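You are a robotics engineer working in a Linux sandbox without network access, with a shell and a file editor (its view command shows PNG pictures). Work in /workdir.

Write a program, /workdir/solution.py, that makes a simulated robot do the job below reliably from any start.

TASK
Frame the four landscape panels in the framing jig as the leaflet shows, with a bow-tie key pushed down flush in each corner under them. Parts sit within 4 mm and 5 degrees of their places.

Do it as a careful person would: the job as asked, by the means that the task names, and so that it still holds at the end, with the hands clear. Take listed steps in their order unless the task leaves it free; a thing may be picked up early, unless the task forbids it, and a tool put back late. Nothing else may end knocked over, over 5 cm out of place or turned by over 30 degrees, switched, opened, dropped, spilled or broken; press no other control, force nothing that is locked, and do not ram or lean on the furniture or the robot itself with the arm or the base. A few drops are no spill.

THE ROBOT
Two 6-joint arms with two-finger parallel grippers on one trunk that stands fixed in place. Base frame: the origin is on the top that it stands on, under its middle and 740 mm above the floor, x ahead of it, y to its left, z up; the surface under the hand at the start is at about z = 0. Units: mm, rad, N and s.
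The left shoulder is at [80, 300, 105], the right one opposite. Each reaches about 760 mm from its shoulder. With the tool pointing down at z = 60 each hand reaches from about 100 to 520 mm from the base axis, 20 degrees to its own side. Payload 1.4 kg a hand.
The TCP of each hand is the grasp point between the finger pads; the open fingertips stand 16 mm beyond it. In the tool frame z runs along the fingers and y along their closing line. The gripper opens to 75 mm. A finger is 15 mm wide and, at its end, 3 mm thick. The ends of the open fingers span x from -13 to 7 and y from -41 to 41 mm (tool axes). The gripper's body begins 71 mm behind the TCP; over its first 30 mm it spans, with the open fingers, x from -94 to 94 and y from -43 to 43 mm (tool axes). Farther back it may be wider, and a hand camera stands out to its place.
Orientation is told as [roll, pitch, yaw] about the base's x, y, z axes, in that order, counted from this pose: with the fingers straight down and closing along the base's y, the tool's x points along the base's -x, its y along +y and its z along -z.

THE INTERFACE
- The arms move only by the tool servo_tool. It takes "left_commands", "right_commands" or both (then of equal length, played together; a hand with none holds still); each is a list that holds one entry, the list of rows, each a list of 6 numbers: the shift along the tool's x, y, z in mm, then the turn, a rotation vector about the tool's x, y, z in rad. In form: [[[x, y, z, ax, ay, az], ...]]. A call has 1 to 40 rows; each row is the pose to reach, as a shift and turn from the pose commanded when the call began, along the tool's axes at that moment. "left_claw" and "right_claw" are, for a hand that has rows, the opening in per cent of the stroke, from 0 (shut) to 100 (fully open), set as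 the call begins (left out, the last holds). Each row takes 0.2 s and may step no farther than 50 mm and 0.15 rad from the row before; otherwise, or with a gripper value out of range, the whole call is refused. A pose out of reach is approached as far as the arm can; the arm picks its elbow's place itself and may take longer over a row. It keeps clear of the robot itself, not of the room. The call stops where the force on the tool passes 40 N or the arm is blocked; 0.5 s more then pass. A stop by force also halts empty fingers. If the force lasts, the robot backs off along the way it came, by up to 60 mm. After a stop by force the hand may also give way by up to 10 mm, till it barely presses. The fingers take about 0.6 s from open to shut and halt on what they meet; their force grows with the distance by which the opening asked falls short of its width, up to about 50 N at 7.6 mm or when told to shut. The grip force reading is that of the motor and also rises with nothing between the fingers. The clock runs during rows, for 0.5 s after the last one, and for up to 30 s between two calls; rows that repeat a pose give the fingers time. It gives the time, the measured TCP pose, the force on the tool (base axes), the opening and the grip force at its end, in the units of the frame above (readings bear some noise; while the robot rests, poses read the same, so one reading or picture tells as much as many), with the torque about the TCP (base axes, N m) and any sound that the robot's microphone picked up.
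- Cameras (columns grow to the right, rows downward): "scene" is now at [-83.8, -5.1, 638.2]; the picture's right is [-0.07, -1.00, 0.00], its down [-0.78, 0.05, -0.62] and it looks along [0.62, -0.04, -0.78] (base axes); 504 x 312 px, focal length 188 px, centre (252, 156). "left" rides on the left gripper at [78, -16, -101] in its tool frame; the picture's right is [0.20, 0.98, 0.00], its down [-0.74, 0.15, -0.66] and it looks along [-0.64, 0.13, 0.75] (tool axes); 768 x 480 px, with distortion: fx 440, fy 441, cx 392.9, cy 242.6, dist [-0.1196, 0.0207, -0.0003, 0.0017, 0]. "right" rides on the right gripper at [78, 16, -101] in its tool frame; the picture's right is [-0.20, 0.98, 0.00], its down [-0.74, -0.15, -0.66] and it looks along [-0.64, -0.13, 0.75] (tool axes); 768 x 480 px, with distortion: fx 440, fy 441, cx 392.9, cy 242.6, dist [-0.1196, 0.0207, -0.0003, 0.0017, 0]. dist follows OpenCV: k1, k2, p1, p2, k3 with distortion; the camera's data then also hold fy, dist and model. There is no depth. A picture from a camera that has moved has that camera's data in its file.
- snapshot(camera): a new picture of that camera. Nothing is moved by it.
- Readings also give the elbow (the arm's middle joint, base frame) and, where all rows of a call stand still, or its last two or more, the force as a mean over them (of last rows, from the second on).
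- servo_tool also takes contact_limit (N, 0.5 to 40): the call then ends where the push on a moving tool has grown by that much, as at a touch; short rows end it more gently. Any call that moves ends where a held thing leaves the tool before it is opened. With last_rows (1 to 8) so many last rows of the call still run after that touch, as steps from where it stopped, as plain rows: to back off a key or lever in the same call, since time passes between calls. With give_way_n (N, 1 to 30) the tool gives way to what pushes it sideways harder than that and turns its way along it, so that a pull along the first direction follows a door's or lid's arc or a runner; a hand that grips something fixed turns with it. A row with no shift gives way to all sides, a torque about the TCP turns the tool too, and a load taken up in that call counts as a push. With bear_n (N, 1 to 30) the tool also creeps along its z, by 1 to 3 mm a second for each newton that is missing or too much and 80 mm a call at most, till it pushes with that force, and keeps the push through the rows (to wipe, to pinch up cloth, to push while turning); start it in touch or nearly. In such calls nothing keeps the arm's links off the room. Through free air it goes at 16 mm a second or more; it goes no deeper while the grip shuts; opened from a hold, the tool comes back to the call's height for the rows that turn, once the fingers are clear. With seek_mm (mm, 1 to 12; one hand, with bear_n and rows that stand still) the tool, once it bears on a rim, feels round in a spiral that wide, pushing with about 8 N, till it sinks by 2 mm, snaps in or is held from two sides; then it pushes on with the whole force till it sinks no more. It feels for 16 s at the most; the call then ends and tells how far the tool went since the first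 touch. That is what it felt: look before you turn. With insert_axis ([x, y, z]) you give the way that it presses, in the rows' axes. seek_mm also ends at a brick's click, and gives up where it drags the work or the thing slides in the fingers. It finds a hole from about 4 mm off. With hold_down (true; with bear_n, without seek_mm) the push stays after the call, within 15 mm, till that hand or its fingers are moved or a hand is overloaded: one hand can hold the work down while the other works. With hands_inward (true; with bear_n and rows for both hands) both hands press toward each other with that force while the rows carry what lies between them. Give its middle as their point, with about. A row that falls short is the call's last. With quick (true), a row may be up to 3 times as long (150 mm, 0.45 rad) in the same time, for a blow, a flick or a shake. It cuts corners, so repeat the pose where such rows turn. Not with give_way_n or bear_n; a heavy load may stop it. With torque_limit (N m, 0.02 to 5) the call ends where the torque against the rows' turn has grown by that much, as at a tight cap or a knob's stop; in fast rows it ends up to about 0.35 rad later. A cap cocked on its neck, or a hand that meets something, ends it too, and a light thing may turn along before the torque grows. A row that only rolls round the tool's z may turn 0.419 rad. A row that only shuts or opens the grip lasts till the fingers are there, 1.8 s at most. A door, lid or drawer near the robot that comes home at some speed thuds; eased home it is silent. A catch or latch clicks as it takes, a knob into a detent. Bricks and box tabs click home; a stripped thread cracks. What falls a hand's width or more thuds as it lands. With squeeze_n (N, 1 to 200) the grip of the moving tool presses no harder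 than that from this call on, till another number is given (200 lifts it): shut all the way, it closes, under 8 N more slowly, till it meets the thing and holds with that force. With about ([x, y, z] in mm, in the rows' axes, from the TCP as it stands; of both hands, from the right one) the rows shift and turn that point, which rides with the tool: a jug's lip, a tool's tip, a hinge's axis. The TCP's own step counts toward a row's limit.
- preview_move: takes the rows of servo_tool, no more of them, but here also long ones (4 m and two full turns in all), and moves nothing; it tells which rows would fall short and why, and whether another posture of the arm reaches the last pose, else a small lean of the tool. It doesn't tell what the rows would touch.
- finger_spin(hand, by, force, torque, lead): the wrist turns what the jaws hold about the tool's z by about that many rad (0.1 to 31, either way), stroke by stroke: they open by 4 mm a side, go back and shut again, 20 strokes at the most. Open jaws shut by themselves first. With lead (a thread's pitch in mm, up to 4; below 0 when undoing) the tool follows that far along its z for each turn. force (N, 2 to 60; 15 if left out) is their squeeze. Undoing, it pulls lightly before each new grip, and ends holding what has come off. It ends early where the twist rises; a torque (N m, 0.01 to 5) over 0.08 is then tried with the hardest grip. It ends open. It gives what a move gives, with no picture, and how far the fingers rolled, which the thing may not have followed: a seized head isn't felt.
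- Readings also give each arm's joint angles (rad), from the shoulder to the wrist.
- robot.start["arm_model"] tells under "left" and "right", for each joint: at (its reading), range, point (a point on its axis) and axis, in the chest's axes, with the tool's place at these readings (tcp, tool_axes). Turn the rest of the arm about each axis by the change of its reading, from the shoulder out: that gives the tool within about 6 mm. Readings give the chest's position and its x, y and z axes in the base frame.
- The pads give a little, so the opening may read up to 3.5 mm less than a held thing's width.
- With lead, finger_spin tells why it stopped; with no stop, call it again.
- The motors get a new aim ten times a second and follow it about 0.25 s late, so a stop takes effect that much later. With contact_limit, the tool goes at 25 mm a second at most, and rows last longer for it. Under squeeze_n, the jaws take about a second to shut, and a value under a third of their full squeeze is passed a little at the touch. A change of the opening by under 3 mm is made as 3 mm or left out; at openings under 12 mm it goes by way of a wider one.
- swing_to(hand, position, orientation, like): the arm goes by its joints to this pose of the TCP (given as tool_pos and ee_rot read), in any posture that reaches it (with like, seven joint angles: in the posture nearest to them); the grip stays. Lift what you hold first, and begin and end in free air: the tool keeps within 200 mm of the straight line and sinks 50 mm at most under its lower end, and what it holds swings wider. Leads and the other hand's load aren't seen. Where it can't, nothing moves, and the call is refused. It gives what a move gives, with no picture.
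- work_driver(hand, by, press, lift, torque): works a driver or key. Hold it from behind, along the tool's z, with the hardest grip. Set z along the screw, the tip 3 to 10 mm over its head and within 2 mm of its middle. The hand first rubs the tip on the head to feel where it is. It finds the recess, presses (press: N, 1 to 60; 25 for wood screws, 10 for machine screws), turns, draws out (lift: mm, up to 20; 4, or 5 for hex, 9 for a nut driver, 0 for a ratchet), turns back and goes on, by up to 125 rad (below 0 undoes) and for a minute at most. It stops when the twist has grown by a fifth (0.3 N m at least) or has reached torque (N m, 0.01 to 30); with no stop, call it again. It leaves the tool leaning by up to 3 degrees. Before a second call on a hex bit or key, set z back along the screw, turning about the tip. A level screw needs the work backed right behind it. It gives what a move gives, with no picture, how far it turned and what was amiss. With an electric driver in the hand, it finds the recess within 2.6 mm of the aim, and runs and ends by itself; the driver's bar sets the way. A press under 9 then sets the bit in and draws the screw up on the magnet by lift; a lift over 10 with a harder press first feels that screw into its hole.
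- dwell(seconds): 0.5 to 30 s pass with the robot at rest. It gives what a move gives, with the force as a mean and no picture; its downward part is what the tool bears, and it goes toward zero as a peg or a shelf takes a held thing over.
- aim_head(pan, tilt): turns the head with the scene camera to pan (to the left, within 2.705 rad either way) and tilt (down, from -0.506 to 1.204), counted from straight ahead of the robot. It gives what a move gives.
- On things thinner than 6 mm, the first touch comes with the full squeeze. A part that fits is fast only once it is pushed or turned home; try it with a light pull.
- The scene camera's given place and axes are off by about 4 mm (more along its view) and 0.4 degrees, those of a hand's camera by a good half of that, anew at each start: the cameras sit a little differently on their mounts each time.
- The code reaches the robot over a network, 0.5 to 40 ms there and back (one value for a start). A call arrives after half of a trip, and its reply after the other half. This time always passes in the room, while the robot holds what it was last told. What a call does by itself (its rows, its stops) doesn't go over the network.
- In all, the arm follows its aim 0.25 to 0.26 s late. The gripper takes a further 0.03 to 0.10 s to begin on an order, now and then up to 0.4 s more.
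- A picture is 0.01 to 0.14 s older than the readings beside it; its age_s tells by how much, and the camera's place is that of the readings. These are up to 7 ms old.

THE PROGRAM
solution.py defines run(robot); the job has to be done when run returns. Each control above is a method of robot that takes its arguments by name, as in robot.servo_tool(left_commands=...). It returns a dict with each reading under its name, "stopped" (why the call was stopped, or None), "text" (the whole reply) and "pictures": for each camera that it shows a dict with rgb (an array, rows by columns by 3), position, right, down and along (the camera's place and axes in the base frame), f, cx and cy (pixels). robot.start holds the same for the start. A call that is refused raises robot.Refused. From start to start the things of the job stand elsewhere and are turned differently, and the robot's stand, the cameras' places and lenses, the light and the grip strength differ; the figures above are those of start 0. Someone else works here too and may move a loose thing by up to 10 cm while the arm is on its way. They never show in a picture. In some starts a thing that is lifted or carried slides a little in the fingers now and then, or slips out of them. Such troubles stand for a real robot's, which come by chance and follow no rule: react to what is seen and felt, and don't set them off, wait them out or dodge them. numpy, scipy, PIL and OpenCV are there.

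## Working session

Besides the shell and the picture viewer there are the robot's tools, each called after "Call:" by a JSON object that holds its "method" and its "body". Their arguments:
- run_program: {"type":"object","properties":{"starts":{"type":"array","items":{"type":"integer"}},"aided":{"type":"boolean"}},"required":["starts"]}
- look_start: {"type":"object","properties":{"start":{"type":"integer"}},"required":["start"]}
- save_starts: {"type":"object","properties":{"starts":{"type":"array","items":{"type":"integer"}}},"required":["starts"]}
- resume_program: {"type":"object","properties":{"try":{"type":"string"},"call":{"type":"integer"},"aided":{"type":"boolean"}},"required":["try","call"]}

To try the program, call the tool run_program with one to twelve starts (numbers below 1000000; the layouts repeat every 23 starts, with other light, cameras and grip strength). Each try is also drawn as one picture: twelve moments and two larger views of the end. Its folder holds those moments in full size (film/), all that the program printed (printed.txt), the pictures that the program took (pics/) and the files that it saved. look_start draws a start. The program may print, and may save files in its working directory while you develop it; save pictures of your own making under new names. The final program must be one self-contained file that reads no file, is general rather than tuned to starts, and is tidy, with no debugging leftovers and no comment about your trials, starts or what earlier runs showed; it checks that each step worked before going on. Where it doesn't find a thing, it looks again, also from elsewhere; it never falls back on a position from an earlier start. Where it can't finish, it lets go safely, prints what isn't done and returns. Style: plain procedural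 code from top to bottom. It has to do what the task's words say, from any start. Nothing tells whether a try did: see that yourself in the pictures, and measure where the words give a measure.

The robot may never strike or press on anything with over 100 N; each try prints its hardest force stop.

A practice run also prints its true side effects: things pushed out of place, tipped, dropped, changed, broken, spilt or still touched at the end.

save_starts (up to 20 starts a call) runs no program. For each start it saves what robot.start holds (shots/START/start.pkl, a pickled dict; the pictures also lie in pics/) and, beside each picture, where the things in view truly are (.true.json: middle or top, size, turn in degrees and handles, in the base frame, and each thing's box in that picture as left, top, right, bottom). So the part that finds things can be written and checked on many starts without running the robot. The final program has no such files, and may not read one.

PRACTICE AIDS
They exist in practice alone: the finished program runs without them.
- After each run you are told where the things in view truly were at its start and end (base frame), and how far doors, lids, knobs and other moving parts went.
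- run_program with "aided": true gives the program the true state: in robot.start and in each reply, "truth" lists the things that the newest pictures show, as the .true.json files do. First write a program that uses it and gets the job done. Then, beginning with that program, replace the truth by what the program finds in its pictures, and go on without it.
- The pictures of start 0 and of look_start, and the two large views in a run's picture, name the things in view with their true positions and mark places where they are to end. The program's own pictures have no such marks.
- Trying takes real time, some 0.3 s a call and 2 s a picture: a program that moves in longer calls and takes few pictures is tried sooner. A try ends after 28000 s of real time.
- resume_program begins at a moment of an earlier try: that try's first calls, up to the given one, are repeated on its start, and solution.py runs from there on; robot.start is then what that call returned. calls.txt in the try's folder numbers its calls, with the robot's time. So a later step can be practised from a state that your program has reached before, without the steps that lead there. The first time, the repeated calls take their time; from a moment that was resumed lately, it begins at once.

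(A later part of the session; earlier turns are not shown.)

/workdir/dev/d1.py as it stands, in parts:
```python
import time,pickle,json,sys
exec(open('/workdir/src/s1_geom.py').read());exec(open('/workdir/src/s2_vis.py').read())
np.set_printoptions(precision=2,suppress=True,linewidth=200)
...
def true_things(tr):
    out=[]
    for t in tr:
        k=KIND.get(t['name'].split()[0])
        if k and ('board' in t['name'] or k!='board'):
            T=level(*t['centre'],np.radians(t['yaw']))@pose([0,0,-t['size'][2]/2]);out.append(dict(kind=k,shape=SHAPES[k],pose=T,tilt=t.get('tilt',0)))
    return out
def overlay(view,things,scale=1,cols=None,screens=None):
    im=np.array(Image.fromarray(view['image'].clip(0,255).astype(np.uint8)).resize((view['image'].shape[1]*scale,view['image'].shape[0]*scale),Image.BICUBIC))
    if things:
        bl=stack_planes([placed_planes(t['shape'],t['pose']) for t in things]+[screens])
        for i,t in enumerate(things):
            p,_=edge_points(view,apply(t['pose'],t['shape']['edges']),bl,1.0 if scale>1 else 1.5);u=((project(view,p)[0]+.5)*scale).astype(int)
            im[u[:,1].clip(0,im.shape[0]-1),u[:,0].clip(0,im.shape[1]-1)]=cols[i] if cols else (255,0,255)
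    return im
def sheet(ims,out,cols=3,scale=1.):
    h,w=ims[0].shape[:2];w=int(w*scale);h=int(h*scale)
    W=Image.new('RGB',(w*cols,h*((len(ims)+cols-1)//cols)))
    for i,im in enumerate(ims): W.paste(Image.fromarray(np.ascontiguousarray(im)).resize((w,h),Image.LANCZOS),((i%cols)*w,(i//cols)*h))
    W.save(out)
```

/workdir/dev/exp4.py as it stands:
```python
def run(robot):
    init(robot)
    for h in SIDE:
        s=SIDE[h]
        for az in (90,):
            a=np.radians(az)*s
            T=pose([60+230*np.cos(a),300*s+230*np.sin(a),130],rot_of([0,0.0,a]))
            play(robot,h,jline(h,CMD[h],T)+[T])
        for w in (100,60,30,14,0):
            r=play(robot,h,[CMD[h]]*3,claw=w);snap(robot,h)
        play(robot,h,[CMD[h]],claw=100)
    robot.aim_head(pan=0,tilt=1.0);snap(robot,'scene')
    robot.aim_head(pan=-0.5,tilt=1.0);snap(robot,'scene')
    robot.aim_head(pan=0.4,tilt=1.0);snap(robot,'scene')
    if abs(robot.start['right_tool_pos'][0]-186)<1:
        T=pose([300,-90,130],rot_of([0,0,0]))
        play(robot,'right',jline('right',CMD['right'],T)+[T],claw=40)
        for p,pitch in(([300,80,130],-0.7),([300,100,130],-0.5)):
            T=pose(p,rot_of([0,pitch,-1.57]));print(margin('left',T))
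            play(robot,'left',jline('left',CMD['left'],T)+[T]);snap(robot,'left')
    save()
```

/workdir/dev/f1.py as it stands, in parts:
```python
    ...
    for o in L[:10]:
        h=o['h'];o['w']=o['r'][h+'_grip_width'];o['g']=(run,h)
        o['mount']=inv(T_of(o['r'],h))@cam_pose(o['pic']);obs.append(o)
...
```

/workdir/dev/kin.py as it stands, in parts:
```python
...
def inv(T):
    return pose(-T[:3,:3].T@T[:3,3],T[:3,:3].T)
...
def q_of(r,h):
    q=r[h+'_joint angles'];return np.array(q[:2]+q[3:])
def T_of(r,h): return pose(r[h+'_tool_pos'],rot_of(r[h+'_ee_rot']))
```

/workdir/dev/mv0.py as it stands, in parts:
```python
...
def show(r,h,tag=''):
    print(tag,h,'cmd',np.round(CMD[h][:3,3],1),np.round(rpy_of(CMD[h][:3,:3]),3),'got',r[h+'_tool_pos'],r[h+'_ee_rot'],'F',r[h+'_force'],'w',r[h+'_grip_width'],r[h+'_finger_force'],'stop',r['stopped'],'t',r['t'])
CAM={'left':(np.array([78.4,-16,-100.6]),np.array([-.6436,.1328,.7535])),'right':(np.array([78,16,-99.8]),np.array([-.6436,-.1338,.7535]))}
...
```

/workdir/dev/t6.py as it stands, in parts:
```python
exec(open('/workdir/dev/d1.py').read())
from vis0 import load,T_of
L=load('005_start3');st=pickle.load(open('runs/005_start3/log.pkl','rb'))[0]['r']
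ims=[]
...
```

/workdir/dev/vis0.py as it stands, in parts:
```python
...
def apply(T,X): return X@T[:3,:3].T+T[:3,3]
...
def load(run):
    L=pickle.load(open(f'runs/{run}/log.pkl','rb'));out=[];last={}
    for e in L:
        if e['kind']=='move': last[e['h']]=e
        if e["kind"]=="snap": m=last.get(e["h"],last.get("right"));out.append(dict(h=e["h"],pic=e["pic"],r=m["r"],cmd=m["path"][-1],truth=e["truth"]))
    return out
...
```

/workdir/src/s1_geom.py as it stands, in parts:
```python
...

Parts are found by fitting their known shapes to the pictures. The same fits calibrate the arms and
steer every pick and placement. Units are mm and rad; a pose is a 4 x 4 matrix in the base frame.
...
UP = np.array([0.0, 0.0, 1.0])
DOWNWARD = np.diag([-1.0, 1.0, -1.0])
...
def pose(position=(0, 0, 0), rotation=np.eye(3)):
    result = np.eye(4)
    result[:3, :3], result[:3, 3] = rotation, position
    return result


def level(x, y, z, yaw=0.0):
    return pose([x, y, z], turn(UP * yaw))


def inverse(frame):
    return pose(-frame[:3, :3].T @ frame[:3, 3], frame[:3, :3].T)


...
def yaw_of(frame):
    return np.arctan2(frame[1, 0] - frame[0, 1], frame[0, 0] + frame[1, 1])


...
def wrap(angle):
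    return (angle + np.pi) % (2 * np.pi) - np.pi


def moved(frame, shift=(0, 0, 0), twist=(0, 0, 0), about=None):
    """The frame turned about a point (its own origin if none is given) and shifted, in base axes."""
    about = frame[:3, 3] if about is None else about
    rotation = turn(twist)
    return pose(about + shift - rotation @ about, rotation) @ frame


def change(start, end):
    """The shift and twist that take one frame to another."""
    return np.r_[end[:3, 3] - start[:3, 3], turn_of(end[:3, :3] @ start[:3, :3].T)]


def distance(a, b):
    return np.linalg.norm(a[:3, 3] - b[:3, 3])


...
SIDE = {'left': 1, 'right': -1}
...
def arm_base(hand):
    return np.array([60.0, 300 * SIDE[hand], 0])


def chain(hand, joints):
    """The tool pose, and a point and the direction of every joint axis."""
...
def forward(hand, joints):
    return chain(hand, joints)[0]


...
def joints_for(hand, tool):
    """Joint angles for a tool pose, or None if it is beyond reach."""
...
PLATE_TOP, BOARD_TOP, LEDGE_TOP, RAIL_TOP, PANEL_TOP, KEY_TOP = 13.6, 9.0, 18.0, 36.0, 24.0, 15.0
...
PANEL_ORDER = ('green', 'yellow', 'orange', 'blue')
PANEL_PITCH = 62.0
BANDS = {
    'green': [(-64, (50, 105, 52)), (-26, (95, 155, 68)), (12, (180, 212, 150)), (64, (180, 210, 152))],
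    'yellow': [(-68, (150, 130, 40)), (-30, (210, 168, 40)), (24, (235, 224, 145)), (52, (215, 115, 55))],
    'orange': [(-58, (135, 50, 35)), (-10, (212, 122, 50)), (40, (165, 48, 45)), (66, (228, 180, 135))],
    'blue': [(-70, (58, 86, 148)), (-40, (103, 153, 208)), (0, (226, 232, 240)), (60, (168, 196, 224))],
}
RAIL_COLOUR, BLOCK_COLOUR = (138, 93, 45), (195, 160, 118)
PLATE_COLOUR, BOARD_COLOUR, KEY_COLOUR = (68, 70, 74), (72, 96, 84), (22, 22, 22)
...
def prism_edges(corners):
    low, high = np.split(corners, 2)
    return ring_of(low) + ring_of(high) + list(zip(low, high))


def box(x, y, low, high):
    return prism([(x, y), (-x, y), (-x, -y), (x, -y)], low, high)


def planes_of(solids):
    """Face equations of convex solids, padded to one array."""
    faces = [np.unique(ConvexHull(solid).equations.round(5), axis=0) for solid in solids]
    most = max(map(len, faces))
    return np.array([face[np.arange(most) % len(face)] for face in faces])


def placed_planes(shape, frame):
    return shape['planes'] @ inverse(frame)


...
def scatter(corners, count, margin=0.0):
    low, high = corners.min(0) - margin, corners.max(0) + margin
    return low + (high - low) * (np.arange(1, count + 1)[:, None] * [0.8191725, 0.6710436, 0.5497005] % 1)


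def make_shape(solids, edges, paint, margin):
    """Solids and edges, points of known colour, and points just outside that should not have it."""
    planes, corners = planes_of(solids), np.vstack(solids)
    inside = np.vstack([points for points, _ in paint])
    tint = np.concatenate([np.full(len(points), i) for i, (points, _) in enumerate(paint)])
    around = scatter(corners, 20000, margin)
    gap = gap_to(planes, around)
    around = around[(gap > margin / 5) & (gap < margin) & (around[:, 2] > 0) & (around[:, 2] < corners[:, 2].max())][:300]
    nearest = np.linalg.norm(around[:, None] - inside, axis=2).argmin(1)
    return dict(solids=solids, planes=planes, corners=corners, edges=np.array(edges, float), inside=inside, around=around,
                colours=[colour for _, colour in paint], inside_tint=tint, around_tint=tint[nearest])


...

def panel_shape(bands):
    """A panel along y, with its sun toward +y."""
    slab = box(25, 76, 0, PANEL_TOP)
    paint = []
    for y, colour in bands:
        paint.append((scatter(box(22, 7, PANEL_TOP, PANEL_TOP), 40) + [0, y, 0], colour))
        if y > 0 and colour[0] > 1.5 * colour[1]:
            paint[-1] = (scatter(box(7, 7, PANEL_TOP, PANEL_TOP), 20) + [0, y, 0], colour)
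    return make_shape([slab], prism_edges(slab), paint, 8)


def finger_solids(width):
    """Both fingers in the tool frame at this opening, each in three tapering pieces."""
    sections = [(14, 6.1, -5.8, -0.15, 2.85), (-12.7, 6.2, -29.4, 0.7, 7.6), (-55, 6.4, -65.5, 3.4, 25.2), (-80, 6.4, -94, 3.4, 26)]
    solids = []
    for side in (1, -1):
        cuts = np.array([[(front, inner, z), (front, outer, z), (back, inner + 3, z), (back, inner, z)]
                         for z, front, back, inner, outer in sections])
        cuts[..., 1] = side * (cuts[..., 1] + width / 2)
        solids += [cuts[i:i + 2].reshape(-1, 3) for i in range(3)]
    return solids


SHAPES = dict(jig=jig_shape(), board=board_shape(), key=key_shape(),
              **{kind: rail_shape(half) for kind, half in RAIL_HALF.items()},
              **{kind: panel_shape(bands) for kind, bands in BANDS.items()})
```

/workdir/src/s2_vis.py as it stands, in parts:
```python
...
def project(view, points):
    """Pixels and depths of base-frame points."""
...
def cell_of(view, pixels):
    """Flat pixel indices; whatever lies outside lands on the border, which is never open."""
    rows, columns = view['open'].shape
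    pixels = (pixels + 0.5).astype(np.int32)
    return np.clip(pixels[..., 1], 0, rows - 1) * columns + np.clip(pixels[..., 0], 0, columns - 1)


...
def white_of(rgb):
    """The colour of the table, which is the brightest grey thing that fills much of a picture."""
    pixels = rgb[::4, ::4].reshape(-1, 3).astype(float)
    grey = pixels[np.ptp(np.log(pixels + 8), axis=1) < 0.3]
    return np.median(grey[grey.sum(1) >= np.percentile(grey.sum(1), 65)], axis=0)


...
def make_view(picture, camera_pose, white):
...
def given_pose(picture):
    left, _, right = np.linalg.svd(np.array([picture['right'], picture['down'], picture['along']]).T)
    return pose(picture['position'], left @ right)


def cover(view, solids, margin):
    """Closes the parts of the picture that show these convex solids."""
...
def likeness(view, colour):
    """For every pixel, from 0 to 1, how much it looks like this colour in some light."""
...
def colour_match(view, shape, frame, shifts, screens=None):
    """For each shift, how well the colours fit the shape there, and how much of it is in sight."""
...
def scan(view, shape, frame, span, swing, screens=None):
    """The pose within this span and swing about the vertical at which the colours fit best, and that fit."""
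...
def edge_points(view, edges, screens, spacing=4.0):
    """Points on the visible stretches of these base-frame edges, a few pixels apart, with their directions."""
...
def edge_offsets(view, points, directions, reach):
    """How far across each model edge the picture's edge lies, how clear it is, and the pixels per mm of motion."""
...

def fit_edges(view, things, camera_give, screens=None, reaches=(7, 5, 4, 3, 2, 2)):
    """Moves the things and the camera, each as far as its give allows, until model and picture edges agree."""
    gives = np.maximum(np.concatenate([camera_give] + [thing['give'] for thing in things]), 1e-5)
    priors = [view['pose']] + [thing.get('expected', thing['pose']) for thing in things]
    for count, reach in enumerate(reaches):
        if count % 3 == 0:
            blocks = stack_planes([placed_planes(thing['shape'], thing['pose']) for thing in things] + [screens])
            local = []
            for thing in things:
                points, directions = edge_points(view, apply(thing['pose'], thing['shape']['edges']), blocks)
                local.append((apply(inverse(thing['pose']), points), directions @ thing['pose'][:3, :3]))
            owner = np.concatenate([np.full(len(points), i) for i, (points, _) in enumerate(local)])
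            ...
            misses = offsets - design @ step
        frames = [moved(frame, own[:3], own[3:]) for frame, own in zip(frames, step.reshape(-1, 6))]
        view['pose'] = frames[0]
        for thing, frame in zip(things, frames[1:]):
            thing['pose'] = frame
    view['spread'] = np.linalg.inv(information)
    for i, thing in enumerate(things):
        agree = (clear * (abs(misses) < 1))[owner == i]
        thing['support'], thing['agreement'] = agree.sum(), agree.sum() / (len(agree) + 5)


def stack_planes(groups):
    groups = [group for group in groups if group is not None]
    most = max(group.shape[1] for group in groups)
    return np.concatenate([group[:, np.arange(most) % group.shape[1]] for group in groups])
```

View /workdir/pics/m1.png

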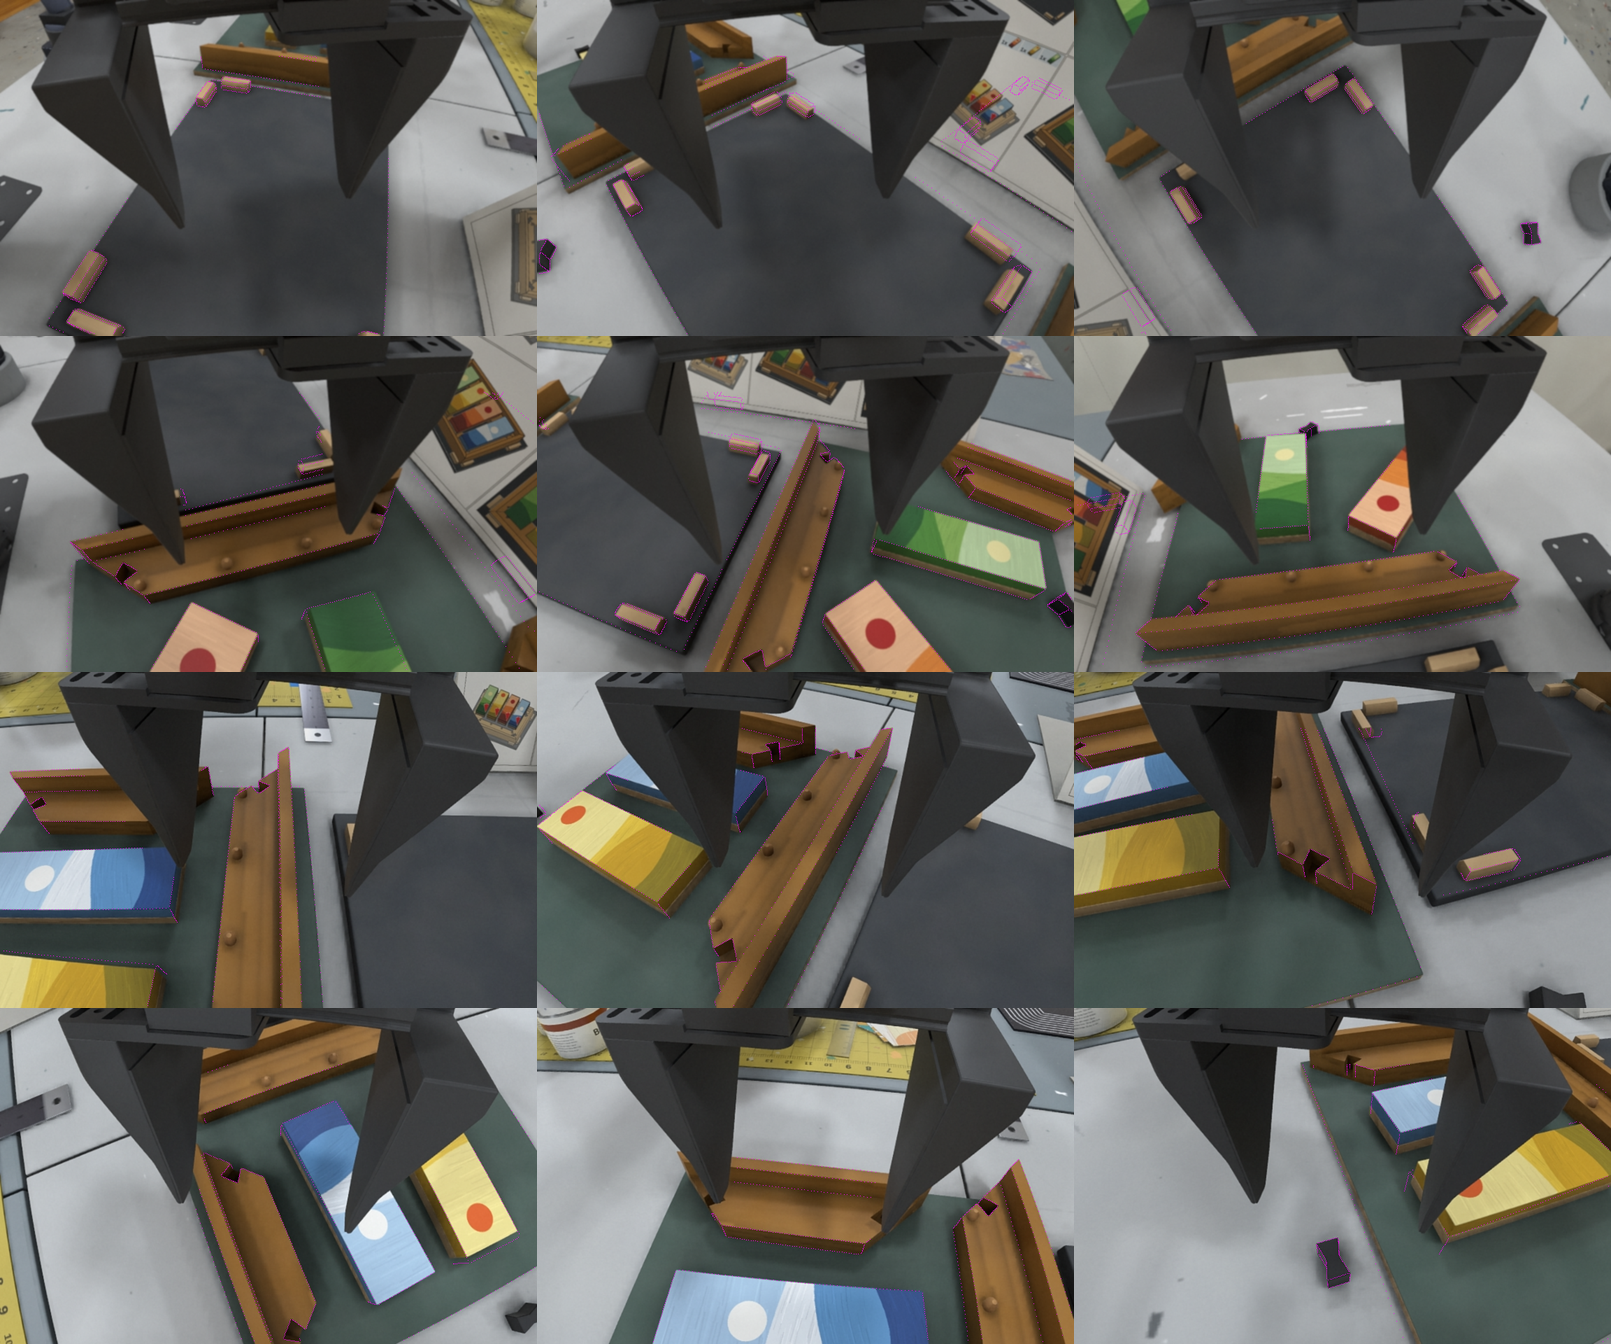

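```bash
cd /workdir; sed -i "s/        if k and ('board' in t\['name'\] or k!='board'):/        if k and 'leaflet' not in t['name'] and ('board' in t['name'] or k!='board'):/" dev/d1.py
cat > dev/t7.py <<'E'
exec(open('/workdir/dev/d1.py').read())
from vis0 import load,T_of
L=load('005_start3');st=pickle.load(open('runs/005_start3/log.pkl','rb'))[0]['r']
def nominal(h):
    s=SIDE[h];u,_,v=np.linalg.svd([[.2028*s,-.7385,-.6430],[.9792,.1530*s,.1332*s],[0,-.6566,.7542]]);return pose([78.3,-16*s,-100.3],u@v)
def fshape(w):
    S=finger_solids(w);E=[]
    for a,b in((S[0],S[1]),(S[3],S[4])): E+=[(a[0],a[1]),(a[0],a[3]),(a[1],a[5]),(a[3],a[7]),(b[1],b[5]),(b[3],b[7])]
    return dict(planes=planes_of(S),edges=np.array(E))
MOUNT={}
for h,i in(('right',7),('right',3),('left',33),('left',34),('left',32)):
    v=make_view(L[i]['pic'],nominal(h),np.ones(3)*200);v['open'][385:]=False
    f=dict(shape=fshape(75),pose=np.eye(4),give=np.zeros(6))
    fit_edges(v,[f],[4,4,4,.005,.005,.005],reaches=(20,14,10,6,4,3,2,2));MOUNT[h]=v['pose'];print(h,change(nominal(h),v['pose'])*[1,1,1,57,57,57],f['agreement'])
def basis(h,q):
    T,P,A=chain(h,q);c=(T@MOUNT[h])[:3,3];J=np.c_[np.cross(A,c-P),A].T
    g=np.array([np.cross(P[3]*.5+P[2]*.1+T[:3,3]*.4-P[j] if j<3 else T[:3,3]-P[j],-UP)@A[j]/300 for j in range(5)])
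    return T@MOUNT[h],np.c_[J,J[:,1]*g[1],J[:,2]*g[2],J[:,3]*g[3],np.eye(6)[:,:3]]
X={h:np.zeros(12) for h in SIDE}
for it in range(3):
  obs={h:[] for h in SIDE}
  for i,o in enumerate(L):
    h=o['h'];q=joints_for(h,T_of(o['r'],h));C,B=basis(h,q);d=B@X[h];C1=moved(C,d[:3],d[3:])
    v=make_view(o['pic'],C1,white_of(st['pictures'][h]['rgb']));tool=C1@inverse(MOUNT[h])
    cover(v,[apply(tool,s) for s in finger_solids(75)],5);v['open'][400:]=False
    th=true_things(o['truth']);use=[]
    for t in th:
        if t['kind']=='long' and h=='left':t['pose']=level(343,76,9,0) if abs(t['pose'][1,3])<150 else t['pose']
        others=stack_planes([placed_planes(u['shape'],u['pose']) for u in th if u is not t and u['kind'] not in('board','jig')]+[planes_of([box(1,1,-9,-8)])])
        if colour_match(v,t['shape'],t['pose'],np.zeros((1,3)),others)[1][0]<.15: continue
        t['expected']=t['pose'];t['pose'],t['m']=scan(v,t['shape'],t['pose'],18 if it==0 else 6,.14 if it==0 else .04,others)
        t['give']=np.array([3,3,.1,.001,.001,.04]) if it==0 else np.array([.3,.3,.1,.001,.001,.005]);use.append(t)
        if it: t['pose']=t['expected']
    fit_edges(v,use,[6,6,6,.05,.05,.05],reaches=(9,7,5,4,3,2,2))
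    if it==0:
        for t in use:t['give']=np.array([.3,.3,.1,.001,.001,.005])
        fit_edges(v,use,[6,6,6,.05,.05,.05],reaches=(9,7,5,4,3,2,2))
    a=sum(t['agreement']*t['support'] for t in use)/sum(t['support'] for t in use)
    if a>.7: obs[h].append((i,B,change(C,v['pose']),v['spread'][:6,:6],C,q))
  for h in SIDE:
   for cols in ([0,1,2,3,4,5],[0,1,2,3,4,5,9,10,11],[0,1,2,3,4,5,6,7,8],list(range(12))):
    H=np.diag(1/np.array([.03]*5+[.06]+[.02]*3+[3]*3)**2)[cols][:,cols];b=np.zeros(len(cols))
    for i,B,y,S,C,q in obs[h]:
        W=np.linalg.inv(S+np.diag([1,1,1,.003,.003,.003])**2);H+=B[:,cols].T@W@B[:,cols];b+=B[:,cols].T@W@y
    x=np.zeros(12);x[cols]=np.linalg.solve(H,b);X[h]=x
    R=np.array([y-B@x for i,B,y,S,C,q in obs[h]])
    if it==2: print(h,len(R),x*np.r_[[57.3]*9,1,1,1],'res',R.std(0)*[1,1,1,57,57,57])
   if it==2:
    for (i,B,y,S,C,q),r in zip(obs[h],R): print('  ',i,np.degrees(q).round(),(r*[1,1,1,57,57,57]).round(1),(np.sqrt(np.diag(S))*[1,1,1,57,57,57]).round(1))
E
PYTHONPATH=dev python3 dev/t7.py
```

```text
right [ 0.758  2.08  -3.099  0.038 -0.228 -0.087] 0.7152202
right [ 0.732  2.088 -3.297 -0.034 -0.141 -0.064] 0.90256053
left [ 2.577  0.255 -2.885  0.034 -0.165 -0.038] 0.90953964
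left [ 2.567  0.143 -2.893  0.009 -0.176 -0.07 ] 0.92718786
left [ 2.51   0.185 -2.894 -0.01  -0.145 -0.039] 0.943662
left 21 [-0.239  1.355 -1.031  1.136 -0.514 -5.571  0.     0.     0.     0.     0.     0.   ] res [1.177 2.648 1.473 0.27  0.259 0.231]
left 21 [-0.15   0.13   0.165  1.181 -0.498 -5.472  0.     0.     0.     5.796 -3.004 -1.233] res [0.768 1.188 1.359 0.267 0.269 0.233]
left 21 [-0.241  1.902 -0.869  1.165 -0.511 -5.573 -0.556 -0.269  0.284  0.     0.     0.   ] res [1.221 2.734 1.277 0.248 0.32  0.231]
left 21 [-0.164 -0.119  0.287  1.256 -0.5   -5.486  0.224 -0.165  0.48   5.876 -3.128 -1.366] res [0.719 1.156 1.321 0.286 0.245 0.233]
   16 [ 54.  24.  84.  79. 103. -61.] [ 0.8  0.4 -1.3 -0.   0.2  0.5] [0.6 0.4 0.2 0.1 0.1 0.1]
   17 [ 43.  11.  85.  84.  90. -23.] [-1.2 -1.7 -0.2  0.2 -0.2 -0. ] [0.5 0.5 0.4 0.1 0.1 0.1]
   18 [44. 22. 82. 79. 90.  3.] [-0.3 -0.6  0.4  0.1 -0.1 -0.1] [0.3 0.3 0.3 0.1 0.1 0.1]
   19 [38. 27. 76. 79. 89. 33.] [-0.4 -0.6 -0.   0.1 -0.2 -0.2] [0.6 0.4 0.5 0.1 0.1 0.1]
   20 [44. 19. 88. 74. 90. 64.] [ 0.5  1.3 -1.5  0.2 -0.1  0. ] [0.5 0.3 0.6 0.1 0.1 0.1]
   21 [ 28.  12.  94.  71.  72. 100.] [-0.5  1.2  0.2 -0.1 -0.  -0.1] [0.7 0.5 0.2 0.1 0.1 0.1]
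   22 [ 32.  12.  94.  71.  76. 108.] [ 0.8  2.9  0.5 -0.2  0.   0.1] [0.6 0.5 0.2 0.1 0.1 0.1]
   23 [ 32.  11.  90.  73.  74. 114.] [-0.9  1.2 -0.  -0.  -0.  -0.2] [0.8 0.5 0.2 0.1 0.1 0.1]
   24 [ 69.  29.  86.  84.  98. -21.] [ 0.3 -1.4 -1.8  0.3  0.   0.6] [0.6 0.8 0.4 0.2 0.2 0.1]
   25 [ 62.  12. 102.  67.  90. -13.] [-0.8 -2.  -0.5  0.7 -0.1  0.1] [0.4 0.5 0.3 0.1 0.1 0.1]
   26 [ 54.   9. 105.  66.  90.  34.] [ 0.6 -0.8 -1.1  0.4  0.1 -0.1] [0.3 0.5 0.3 0.1 0.1 0.1]
   27 [ 51.   3. 112.  65.  91.  74.] [-1.   0.4 -0.9  0.  -0.1 -0.2] [0.3 0.4 0.4 0.1 0.1 0.1]
   28 [ 45.  -8. 121.  65.  86. 114.] [-2.1  0.8 -2.5  0.4 -0.5 -0.3] [0.6 0.8 0.9 0.3 0.2 0.1]
   29 [ 32.  20.  87.  75. 115. -85.] [-0.2 -1.  -0.1 -0.2  0.1 -0.1] [0.5 0.8 0.3 0.2 0.1 0.1]
   30 [ 33.  26.  89.  68. 114. -79.] [-0.8  0.2  1.   0.2 -0.3  0.4] [0.6 1.1 0.3 0.3 0.2 0.1]
   31 [14. 26. 75. 79. 90. 16.] [-0.  -0.1  0.7 -0.1 -0.2 -0.2] [0.6 0.5 0.3 0.1 0.2 0.1]
   32 [-3. 22. 92. 66. 70. 93.] [-0.5 -0.9  1.4  0.1 -0.2 -0.1] [0.3 0.7 0.3 0.2 0.1 0.1]
   33 [  0.  -9. 126.  65.  93. -65.] [-0.4 -0.4  0.4 -0.2 -0.1  0.3] [0.7 0.7 0.9 0.3 0.2 0.1]
   34 [ -8.  -5. 120.  66.  91. -32.] [ 0.3 -0.8  0.9 -0.1 -0.3 -0.1] [0.7 0.4 0.7 0.1 0.2 0.1]
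   35 [-28. -11. 127.  64.  90.  67.] [-0.3  0.9  3.1 -0.7 -0.5 -0. ] [2.1 1.7 1.1 0.5 0.6 0.3]
   36 [-49.  -7. 133.  62.  66.  70.] [-1.3  0.4  2.5 -0.1 -1.  -0.1] [2.5 0.9 1.6 0.3 0.8 0.2]
right 16 [ 0.086 -1.006  0.818 -0.756  0.799  2.192  0.     0.     0.     0.     0.     0.   ] res [0.742 1.22  0.649 0.323 0.152 0.164]
right 16 [ 0.055 -0.532  0.307 -0.722  0.801  2.16   0.     0.     0.    -2.352 -0.123 -0.218] res [0.696 0.993 0.579 0.323 0.152 0.164]
right 16 [ 0.071 -1.386  1.021 -0.739  0.794  2.174  0.532 -0.286  0.484  0.     0.     0.   ] res [0.744 1.191 0.564 0.32  0.144 0.164]
right 16 [ 0.011 -0.792  0.462 -0.752  0.797  2.112  0.318 -0.108  0.429 -2.219  0.066  0.01 ] res [0.724 0.982 0.565 0.322 0.143 0.164]
   0 [ 20.   3.  98.  80.  88. -99.] [-0.  -0.3  0.2 -0.1  0.1 -0.2] [1.1 0.5 0.3 0.1 0.2 0.2]
   1 [ 20.  -2.  97.  85.  85. -71.] [-0.8  0.5  0.5 -0.2 -0.1 -0. ] [0.8 0.5 0.3 0.1 0.1 0.1]
   2 [ 38.   8.  93.  85.  97. -54.] [-1.7  1.1 -0.1 -0.2 -0.3 -0.2] [1.  0.8 0.3 0.1 0.1 0.1]
   3 [ 31.   1. 100.  78.  89. -32.] [-1.2  1.3 -0.2 -0.4 -0.2  0.2] [0.6 0.5 0.3 0.1 0.1 0.1]
   4 [ 6. 11. 92. 84. 62. 75.] [ 0.5  1.4 -0.1 -0.2 -0.   0.3] [1.1 1.2 0.3 0.2 0.2 0.3]
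   5 [ -3.   2. 100.  82.  61.  82.] [ 0.6 -0.   0.2  0.   0.2  0.2] [2.1 1.5 0.4 0.2 0.4 0.3]
   6 [  3.   3. 107.  72.  59.  86.] [-0.7 -0.3  0.6 -0.2 -0.2 -0.1] [1.3 1.4 0.4 0.2 0.2 0.1]
   7 [  3.  -4. 104.  77.  67.  98.] [-1.1 -1.3  0.3  0.  -0.2 -0.1] [1.2 1.  0.3 0.1 0.2 0.1]
   8 [ 14.   2.  96.  78.  69. 101.] [ 0.2  1.2 -0.4 -0.4  0.  -0.1] [1.1 1.3 0.3 0.2 0.2 0.1]
   9 [ -5. -19. 114.  73.  59. 111.] [-0.4  0.7  0.2 -0.1 -0.   0.2] [0.9 0.7 0.2 0.1 0.1 0.1]
   10 [  8. -11. 114.  68.  70. 113.] [-0.4 -1.   0.2 -0.1 -0.1 -0.2] [0.8 0.7 0.2 0.1 0.1 0.1]
   11 [  9.  -3.  88.  84.  64. 114.] [ 0.2  0.5  0.1 -0.4 -0.  -0.1] [1.6 1.9 0.5 0.2 0.2 0.1]
   12 [ -15.   -4.  108.   76.   93. -102.] [ 0.2  1.2 -1.   0.4 -0.2  0. ] [0.6 0.5 0.3 0.1 0.1 0.1]
   13 [ 18.  -6. 127.  62. 121. -85.] [ 0.1 -1.8 -0.5  0.7  0.1 -0.2] [0.8 0.7 0.2 0.2 0.2 0.1]
   14 [-15.  -6. 105.  83.  92. -45.] [ 0.7 -0.4 -1.1  0.4 -0.2  0.3] [0.4 0.3 0.4 0.  0.1 0. ]
   15 [-15.  -1. 100.  81.  93.  70.] [ 0.8 -0.7  1.2  0.3  0.1 -0.2] [1.  0.3 0.3 0.1 0.2 0.1]
```

```bash
cd /workdir; python3 - <<'E'
s=open('src/s1_geom.py').read()
a=s.index("BANDS = {");b=s.index("RAIL_COLOUR, BLOCK")
s=s[:a]+'''PATCHES = {  # place along the panel, half width and colour of each patch of its picture
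    'green': [(-64, 22, (50, 105, 52)), (-26, 22, (95, 155, 68)), (14, 22, (180, 212, 150)), (66, 22, (180, 210, 152))],
    'yellow': [(-68, 22, (150, 130, 40)), (-30, 22, (210, 168, 40)), (52, 7, (215, 115, 55)), (24, 22, (235, 224, 145))],
    'orange': [(-62, 22, (135, 50, 35)), (-10, 22, (212, 122, 50)), (42, 7, (165, 48, 45)), (67, 22, (228, 180, 135))],
    'blue': [(-68, 22, (58, 86, 148)), (-40, 22, (103, 153, 208)), (0, 12, (226, 232, 240)), (66, 22, (168, 196, 224))],
}
'''+s[b:]
a=s.index("def panel_shape");b=s.index("def finger_solids")
s=s[:a]+'''def panel_shape(patches):
    """A panel along y, with its sun toward +y."""
    slab = box(25, 76, 0, PANEL_TOP)
    paint = [(scatter(box(half, 7, PANEL_TOP, PANEL_TOP), 2 * half + 6) + [0, y, 0], colour) for y, half, colour in patches]
    return make_shape([slab], prism_edges(slab), paint, 8)


'''+s[b:]
s=s.replace("panel_shape(bands) for kind, bands in BANDS.items()","panel_shape(patches) for kind, patches in PATCHES.items()")
s=s.replace("    nearest = np.linalg.norm(around[:, None] - inside, axis=2).argmin(1)\n","    nearest = np.linalg.norm(around[:, None] - inside, axis=2).argmin(1)\n")
open('src/s1_geom.py','w').write(s)
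s=open('src/s2_vis.py').read()
a=s.index("def fit_edges");
s=s[:a]+'''def stack_planes(groups):
    most = max(group.shape[1] for group in groups)
    return np.concatenate([group[:, np.arange(most) % group.shape[1]] for group in groups])


def screens_for(thing, others):
    """The solids that can hide a thing. Loose parts are taken a little larger, so that touching edges are left out."""
    groups = [placed_planes(other['shape'], other['pose']) - [0, 0, 0, 0 if other['kind'] in SUPPORTS else 1.7]
              for other in others if other is not thing and other['kind'] != 'board']
    return stack_planes(groups + [np.array([[[0, 0, 1, 50.0]]])])


def fit_edges(view, things, priors, covariance, others=(), reaches=(7, 5, 4, 3, 2, 2)):
    """Moves the camera and the things, as far as the covariance about their priors allows, until the edges agree."""
    stiffness = np.linalg.inv(covariance + 1e-10 * np.eye(len(covariance)))
    for count, reach in enumerate(reaches):
        if count % 3 == 0:
            local = []
            for thing in things:
                screens = stack_planes([placed_planes(thing['shape'], thing['pose']), screens_for(thing, others)])
                points, directions = edge_points(view, apply(thing['pose'], thing['shape']['edges']), screens)
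                local.append((apply(inverse(thing['pose']), points), directions @ thing['pose'][:3, :3]))
            owner = np.concatenate([np.full(len(points), i) for i, (points, _) in enumerate(local)])
        frames = [view['pose']] + [thing['pose'] for thing in things]
        points = np.vstack([apply(frame, own[0]) for frame, own in zip(frames[1:], local)])
        directions = np.vstack([own[1] @ frame[:3, :3].T for frame, own in zip(frames[1:], local)])
        offsets, clear, slopes = edge_offsets(view, points, directions, reach)
        design = np.zeros((len(points), len(frames), 6))
        for i, frame in enumerate(frames):
            mine = owner == i - 1 if i else slice(None)
            design[mine, i] = np.c_[slopes[mine], np.cross(points[mine] - frame[:3, 3], slopes[mine])] * (1 if i else -1)
        design = design.reshape(len(points), len(covariance))
        pull = stiffness @ np.concatenate([change(frame, prior) for frame, prior in zip(frames, priors)])
        misses = offsets
        for _ in range(4):
            weights = clear / (1 + (misses / (0.25 * reach)) ** 2) ** 1.5
            information = (design.T * weights) @ design + stiffness
            step = np.linalg.solve(information, (design.T * weights) @ offsets + pull)
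            misses = offsets - design @ step
        frames = [moved(frame, own[:3], own[3:]) for frame, own in zip(frames, step.reshape(-1, 6))]
        view['pose'] = frames[0]
        for thing, frame in zip(things, frames[1:]):
            thing['pose'] = frame
    for i, thing in enumerate(things):
        agree = (clear * (abs(misses) < 1))[owner == i]
        thing['support'], thing['agreement'] = agree.sum(), agree.sum() / (len(agree) + 5)
    return np.linalg.inv(information)


def fit_alone(view, thing, give, others=(), reaches=(7, 5, 4, 3, 2, 2)):
    """Fits one thing with the camera held still."""
    fit_edges(dict(view), [thing], [view['pose'], thing['pose']], np.diag(np.r_[np.zeros(6), give] ** 2), others, reaches)

'''
open('src/s2_vis.py','w').write(s)
s=open('src/s1_geom.py').read()
s=s.replace("PANEL_PITCH = 62.0\n","PANEL_PITCH = 62.0\nSUPPORTS = ('jig', 'board')\n")
open('src/s1_geom.py','w').write(s)
E
cat > src/s3_world.py <<'E'

# ---------------------------------------------------------------- what is known about the arms and the parts

ARMS, THINGS, STATE = {}, [], {}
ARM_DOUBT = np.array([0.015, 0.02, 0.02, 0.025, 0.025, 0.06, 3, 3, 2])
PLAY = np.array([1.2, 1.2, 1.0, 0.005, 0.005, 0.004])
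WORK_AREA = (20, 530, -720, 520)


class Trouble(Exception):
    """A step did not go as planned."""


def camera_mount(hand):
    side = SIDE[hand]
    axes = [[0.2028 * side, -0.7385, -0.6430], [0.9792, 0.1530 * side, 0.1332 * side], [0, -0.6566, 0.7542]]
    return pose([78.3, -16 * side, -100.3], Rotation.from_matrix(axes).as_matrix())


def read_pose(reply, hand):
    return pose(reply[hand + '_tool_pos'], Rotation.from_euler('xyz', reply[hand + '_ee_rot']).as_matrix() @ DOWNWARD)


def note_reading(reply):
    for hand, arm in ARMS.items():
        if hand + '_tool_pos' in reply:
            joints = joints_for(hand, read_pose(reply, hand))
            arm['joints'] = np.delete(reply[hand + '_joint angles'], 2) if joints is None else joints
            arm['width'], arm['squeeze'] = reply[hand + '_grip_width'], reply[hand + '_finger_force']


def begin(robot):
    """Each arm has nine errors to be learnt: six joint offsets and a shift of its base."""
    THINGS.clear()
    STATE.update(covariance=np.diag(np.r_[ARM_DOUBT, ARM_DOUBT] ** 2), white={})
    for i, hand in enumerate(SIDE):
        ARMS[hand] = dict(slot=np.arange(9) + 9 * i, errors=np.zeros(9), local=np.eye(4), mount=camera_mount(hand),
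                          command=read_pose(robot.start, hand), lag=np.zeros(6), held=None, parked=False)
    note_reading(robot.start)


def tool_of(hand):
    """Where the tool truly is: the reading, the learnt errors and what the last picture showed beyond them."""
    arm = ARMS[hand]
    return arm['local'] @ moved(forward(hand, arm['joints'] + arm['errors'][:6]), arm['errors'][6:])


def motor_joints(hand, tool):
    """The readings at which the tool is truly at this pose."""
    arm = ARMS[hand]
    joints = joints_for(hand, moved(inverse(arm['local']) @ tool, -arm['errors'][6:]))
    if joints is None:
        raise Trouble('a pose is out of reach')
    return joints - arm['errors'][:6]


def add_thing(kind, frame, doubt):
    size = len(STATE['covariance'])
    STATE['covariance'] = np.pad(STATE['covariance'], (0, 6))
    THINGS.append(dict(kind=kind, shape=SHAPES[kind], slot=np.arange(6) + size, placed=False))
    put(THINGS[-1], frame, doubt)
    return THINGS[-1]


def put(thing, frame, doubt):
    """Believes the thing to be at this pose, this surely, whatever was believed before."""
    slot, covariance = thing['slot'], STATE['covariance']
    covariance[slot], covariance[:, slot] = 0, 0
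    covariance[slot, slot] = np.square(doubt)
    thing['pose'] = frame


def loosen(thing, doubt):
    STATE['covariance'][thing['slot'], thing['slot']] += np.square(doubt)


def forget(thing):
    THINGS[:] = [other for other in THINGS if other is not thing]


def resting(*kinds):
    held = [arm['held'] for arm in ARMS.values()]
    return [thing for thing in THINGS if (not kinds or thing['kind'] in kinds) and all(thing is not other for other in held)]


def solids_of(thing):
    return [apply(thing['pose'], solid) for solid in thing['shape']['solids']]


def middle_of(thing):
    corners = thing['shape']['corners']
    return apply(thing['pose'], (corners.min(0) + corners.max(0)) / 2)


def floor_at(points):
    """The height of the table, a board or the jig's plate under each point."""
    heights = np.zeros(len(points))
    for thing in resting(*SUPPORTS):
        top = thing['shape']['solids'][0].max(0)
        heights[(abs(apply(inverse(thing['pose']), points)[:, :2]) < top[:2]).all(1)] = top[2]
    return heights


def robot_solids(own=None):
    """Rough blocks around the post and the arms; of a camera's own arm only the base."""
    def link(a, b, radius):
        ball = radius * scatter(box(1, 1, -1, 1), 40)
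        ball *= radius / np.linalg.norm(ball, axis=1, keepdims=True)
        return [np.r_[ball + a + (b - a) * i / 4, ball + a + (b - a) * (i + 1) / 4] for i in range(4)]
    solids = link(np.zeros(3), np.array([-30.0, 0, 400]), 48)
    for hand, arm in ARMS.items():
        tool, points, _ = chain(hand, arm['joints'])
        solids += [box(40, 105, 0, 10) + arm_base(hand)] + link(points[0], points[1], 48)
        if hand != own:
            neck = apply(tool, [0, 0, -90])
            solids += link(points[1], points[2], 36) + link(points[2], points[3], 48) + link(points[3], points[4], 45)
            solids += link(points[4], neck, 45) + link(apply(tool, [-70, 0, -90]), apply(tool, [85, 0, -105]), 45)
            solids += [apply(tool, solid) for solid in finger_solids(arm['width'])]
    return solids


def white_for(camera, picture):
    """The camera's colour cast is taken once, from a picture that shows much of the table."""
    return STATE['white'].setdefault(camera, white_of(picture['rgb']))


def scene_view(picture):
    view = make_view(picture, given_pose(picture), white_of(picture['rgb']))
    cover(view, robot_solids(), 1)
    return view


def calibrate_mount(robot, hand):
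    """Finds where the camera sits on the hand from the outline of the open fingers."""
    picture = robot.snapshot(camera=hand)['pictures'][hand]
    solids = finger_solids(ARMS[hand]['width'])
    edges = [(piece[i], piece[i + 4]) for piece in solids[:2] + solids[3:5] for i in (1, 3)]
    edges += [(piece[0], piece[i]) for piece in solids[::3] for i in (1, 3)]
    fingers = dict(shape=dict(planes=planes_of(solids), edges=np.array(edges)), pose=np.eye(4))
    view = make_view(picture, camera_mount(hand), white_for(hand, picture))
    view['open'][385:] = False
    dark = STATE['white'][hand].mean() * 0.42
    outline = dict(view, image=view['image'].max(2, keepdims=True).clip(dark, 1.4 * dark))
    doubt = np.diag(np.r_[4, 4, 4, 0.004, 0.004, 0.004, np.zeros(6)] ** 2)
    fit_edges(outline, [fingers], [camera_mount(hand), np.eye(4)], doubt, reaches=(30, 22, 15, 10, 6, 4))
    view['pose'] = outline['pose']
    fit_edges(view, [fingers], [camera_mount(hand), np.eye(4)], doubt, reaches=(4, 3, 2, 2))
    ARMS[hand]['mount'] = view['pose']
    return fingers['agreement'] > 0.6


def hand_view(robot, hand):
    """A new picture with the robot masked out. A held part is measured in the hand, then masked too."""
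    arm = ARMS[hand]
    picture = robot.snapshot(camera=hand)['pictures'][hand]
    view = make_view(picture, arm['mount'], white_for(hand, picture))
    view['open'][400:] = False
    cover(view, finger_solids(arm['width']), 3)
    if arm['held'] is not None:
        measure_grip(view, arm['held'])
        cover(view, [apply(arm['held']['grip'], solid) for solid in arm['held']['shape']['solids']], 3)
    view['pose'] = tool_of(hand) @ arm['mount']
    cover(view, robot_solids(hand), 3)
    return view


def measure_grip(view, thing):
    """Updates the pose of a held part in the tool frame. It can only slide and swing between the pads."""
    best = None
    for slide, sink in ((0, 0), (3, 0), (-3, 0), (0, 3), (-3, 4), (3, 4)):
        trial = dict(thing, pose=moved(thing['grip'], [slide, 0, sink]))
        fit_edges(dict(view), [trial], [view['pose'], thing['grip']],
                  np.diag(np.r_[np.zeros(6), 1.0, 0.5, 1.0, 0.02, 0.04, 0.015] ** 2))
        if best is None or trial['support'] > 1.15 * best['support']:
            best = trial
        if best['agreement'] > 0.7:
            break
    thing['agreement'] = best['agreement']
    if best['agreement'] > 0.35:
        thing['grip'] = best['pose']


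def match_of(view, thing):
    match, share = colour_match(view, thing['shape'], thing['pose'], np.zeros((1, 3)), screens_for(thing, resting()))
    return match[0], share[0]


def update(view, hand, wanted=()):
    """Fits the camera and all things in sight to one picture and folds the result into the beliefs."""
    arm, things = ARMS[hand], resting()
    tool, points, axes = chain(hand, arm['joints'] + arm['errors'][:6])
    expected = moved(tool, arm['errors'][6:]) @ arm['mount']
    for thing in things:
        thing['seen'] = False
        loosen(thing, np.array([1, 1, 0.1, 0.001, 0.001, 0.008]) * (0.03 if thing['kind'] == 'jig' else 0.4))
    before = {id(thing): thing['pose'] for thing in things}
    camera_rows = np.zeros((6, len(STATE['covariance'])))
    camera_rows[:, arm['slot']] = np.c_[np.c_[np.cross(axes, expected[:3, 3] - points), axes].T, np.eye(6, 3)]
    sighted = [thing for thing in things if match_of(view, thing)[1] > 0.12 and not thing.get('unsure')
               and (np.linalg.norm(middle_of(thing) - view['pose'][:3, 3]) < 420 or thing['kind'] in SUPPORTS)]
    for attempt in range(4):
        if not sighted:
            return
        rows = np.vstack([camera_rows] + [np.eye(camera_rows.shape[1])[thing['slot']] for thing in sighted])
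        prior = rows @ STATE['covariance'] @ rows.T
        prior[:6, :6] += np.diag(PLAY ** 2)
        if attempt == 0:
            for i, thing in enumerate(sighted):
                line_up(view, thing, prior[np.ix_(*[np.r_[:6, 6 * i + 6:6 * i + 12]] * 2)], any(thing is other for other in wanted))
        priors = [expected] + [before[id(thing)] for thing in sighted]
        posterior = fit_edges(view, sighted, priors, prior, things)
        poor = [thing for thing in sighted if thing['agreement'] < 0.4 or match_of(view, thing)[0] < 0.12]
        if not poor:
            break
        if attempt == 0:
            for thing in poor:
                thing['pose'] = scan(view, thing['shape'], before[id(thing)], 9, 0.07, screens_for(thing, things))[0]
        else:
            for thing in sighted if attempt == 3 else poor:
                thing['pose'] = before[id(thing)]
            sighted = [thing for thing in sighted if all(thing is not other for other in poor)]
    else:
        return
    frames = [view['pose']] + [thing['pose'] for thing in sighted]
    gain = STATE['covariance'] @ rows.T @ np.linalg.inv(prior + 1e-10 * np.eye(len(prior)))
    step = gain @ np.concatenate([change(a, b) for a, b in zip(priors, frames)])
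    STATE['covariance'] -= gain @ (prior - posterior) @ gain.T
    for thing in things:
        thing['pose'] = moved(before[id(thing)], step[thing['slot'][:3]], step[thing['slot'][3:]])
    for other in ARMS.values():
        other['errors'] += step[other['slot']]
    for thing in sighted:
        thing['seen'] = True
    arm['local'] = np.eye(4)
    arm['local'] = view['pose'] @ inverse(tool_of(hand) @ arm['mount'])


def line_up(view, thing, covariance, wanted):
    """Shifts a thing onto its colours in the picture, unless its place there is known well enough already."""
    lever = thing['pose'][:3, 3] - view['pose'][:3, 3]
    relative = np.c_[-np.eye(6), np.eye(6)]
    relative[:3, 3:6] = np.cross(np.eye(3), lever)
    doubt = np.sqrt(np.diag(relative @ covariance @ relative.T))
    if wanted or doubt[:2].max() > 3:
        span, swing = np.clip(2.5 * doubt[:2].max(), 6, 24), np.clip(2.5 * doubt[5], 0.03, 0.4)
        thing['pose'] = scan(view, thing['shape'], thing['pose'], span, swing, screens_for(thing, resting()))[0]


def look(robot, hand, *wanted):
    view = hand_view(robot, hand)
    update(view, hand, wanted)
    return view


def search(view, kind, area=WORK_AREA):
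    """Poses anywhere in the area at which the picture looks like this kind of part, the best first."""
    shape = SHAPES[kind]
    size = np.ptp(shape['corners'], axis=0).max()
    step = np.clip(size / 22, 4, 12)
    nodes = np.array([(x, y, 0.0) for x in np.arange(*area[:2], step) for y in np.arange(*area[2:], step)])
    nodes[:, 2] = 0 if kind in SUPPORTS else floor_at(nodes)
    tiles = (nodes[:, 0] // 200 * 50 + nodes[:, 1] // 200).astype(int)
    period = np.pi if kind in SUPPORTS + ('key',) else 2 * np.pi
    spacing = period / np.ceil(period / min(0.7, 3 * step / size))
    probes, found = np.linspace(0, len(shape['inside']) - 1, 16).astype(int), []
    for yaw in np.arange(0, period - 1e-6, spacing):
        cells = cell_of(view, project(view, (apply(level(0, 0, 0, yaw), shape['inside'][probes]) + nodes[:, None]).astype(np.float32))[0])
        alike = np.stack([likeness(view, shape['colours'][tint])[cells[:, i]] for i, tint in enumerate(shape['inside_tint'][probes])], 1)
        seen = view['open'].ravel()[cells]
        likely = (alike * seen).sum(1) / (seen.sum(1) + 3) > 0.27
        for tile in np.unique(tiles[likely]):
            shifts = nodes[likely & (tiles == tile)]
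            middle = shifts.mean(0)
            match, share = colour_match(view, shape, level(*middle, yaw), shifts - middle)
            merit = match * np.sqrt(np.minimum(share + 0.3, 1))
            found += [(merit[i], level(*shifts[i], yaw)) for i in np.argsort(-merit)[:40 if kind == 'key' else 2]]
    tried, results = [], []
    for _, frame in sorted(found, key=lambda entry: -entry[0]):
        if len(tried) < (14 if kind == 'key' else 7) and not any(
                distance(frame, other) < max(size / 5, 16) and (kind == 'key' or abs(wrap(yaw_of(frame) - yaw_of(other))) < 0.6) for other in tried):
            tried.append(frame)
            frame, match = scan(view, shape, frame, 1.5 * step, spacing)
            share = colour_match(view, shape, frame, np.zeros((1, 3)))[1][0]
            results.append((match * np.sqrt(min(share + 0.3, 1)), frame))
    return sorted(results, key=lambda entry: -entry[0])

E
sed -i "s#exec(open('/workdir/src/s2_vis.py').read())#exec(open('/workdir/src/s2_vis.py').read());exec(open('/workdir/src/s3_world.py').read())#" dev/d1.py
cat > dev/t8.py <<'E'
exec(open('/workdir/dev/d1.py').read())
class R: pass
ims=[]
for s in map(int,sys.argv[1:]):
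    r=R();r.start=pickle.load(open(f'shots/{s}/start.pkl','rb'));begin(r)
    tr=true_things(json.load(open(f'shots/{s}/pics/000_scene.true.json'))['things'])
    v=scene_view(r.start['pictures']['scene']);out=[];t0=time.time();op=v['open'].copy()
    for kind,n in [('jig',1),('board',2),('yellow',1),('blue',1),('green',1),('orange',1),('long',2),('short',2),('key',6)]:
        res=search(v,kind);got=[]
        for m,T in res:
            if len(got)<n and all(distance(T,g)>(18 if kind=='key' else 45 if kind!='board' else 200) for g in got) and m>.15:
                got.append(T);t=add_thing(kind,T,np.ones(6))
                e=min([t for t in tr if t['kind']==kind],key=lambda t:distance(t['pose'],T),default=None)
                per=np.pi if kind in('jig','board','key') else 2*np.pi
                out.append(f"{kind[:2]}{m:.2f}/"+(f"{distance(e['pose'],T):.0f}/{np.degrees((yaw_of(T)-yaw_of(e['pose'])+per/2)%per-per/2):.0f}" if e else '-'))
                if kind!='board':cover(v,solids_of(t),1)
    print(s,f'{time.time()-t0:.0f}s',' '.join(out))
    v['open']=op;im=overlay(v,THINGS,1);im[~op]//=2;ims.append(im)
sheet(ims,'pics/m1.png',3,1)
E
python3 dev/t8.py 0 1 3 4 6 7 9 10 11 13 20 22
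```

```text
0 7s ji0.49/3/-0 bo0.34/73/90 bo0.28/162/1 ye0.75/6/0 bl0.81/6/-0 gr0.43/14/-6 or0.74/21/-1 lo0.72/287/-80 lo0.67/46/-177 sh0.55/234/-95 sh0.55/269/82 ke0.55/8/0 ke0.48/2/5 ke0.43/5/4 ke0.40/386/23 ke0.38/376/0 ke0.36/319/-26Traceback (most recent call last):
  File "/workdir/dev/t8.py", line 18, in <module>
    v['open']=op;im=overlay(v,THINGS,1);im[~op]//=2;ims.append(im)
                    ~~~~~~~^^^^^^^^^^^^
  File "<string>", line 15, in overlay
  File "<string>", line 164, in stack_planes
  File "<string>", line 164, in <genexpr>
AttributeError: 'NoneType' object has no attribute 'shape'
```

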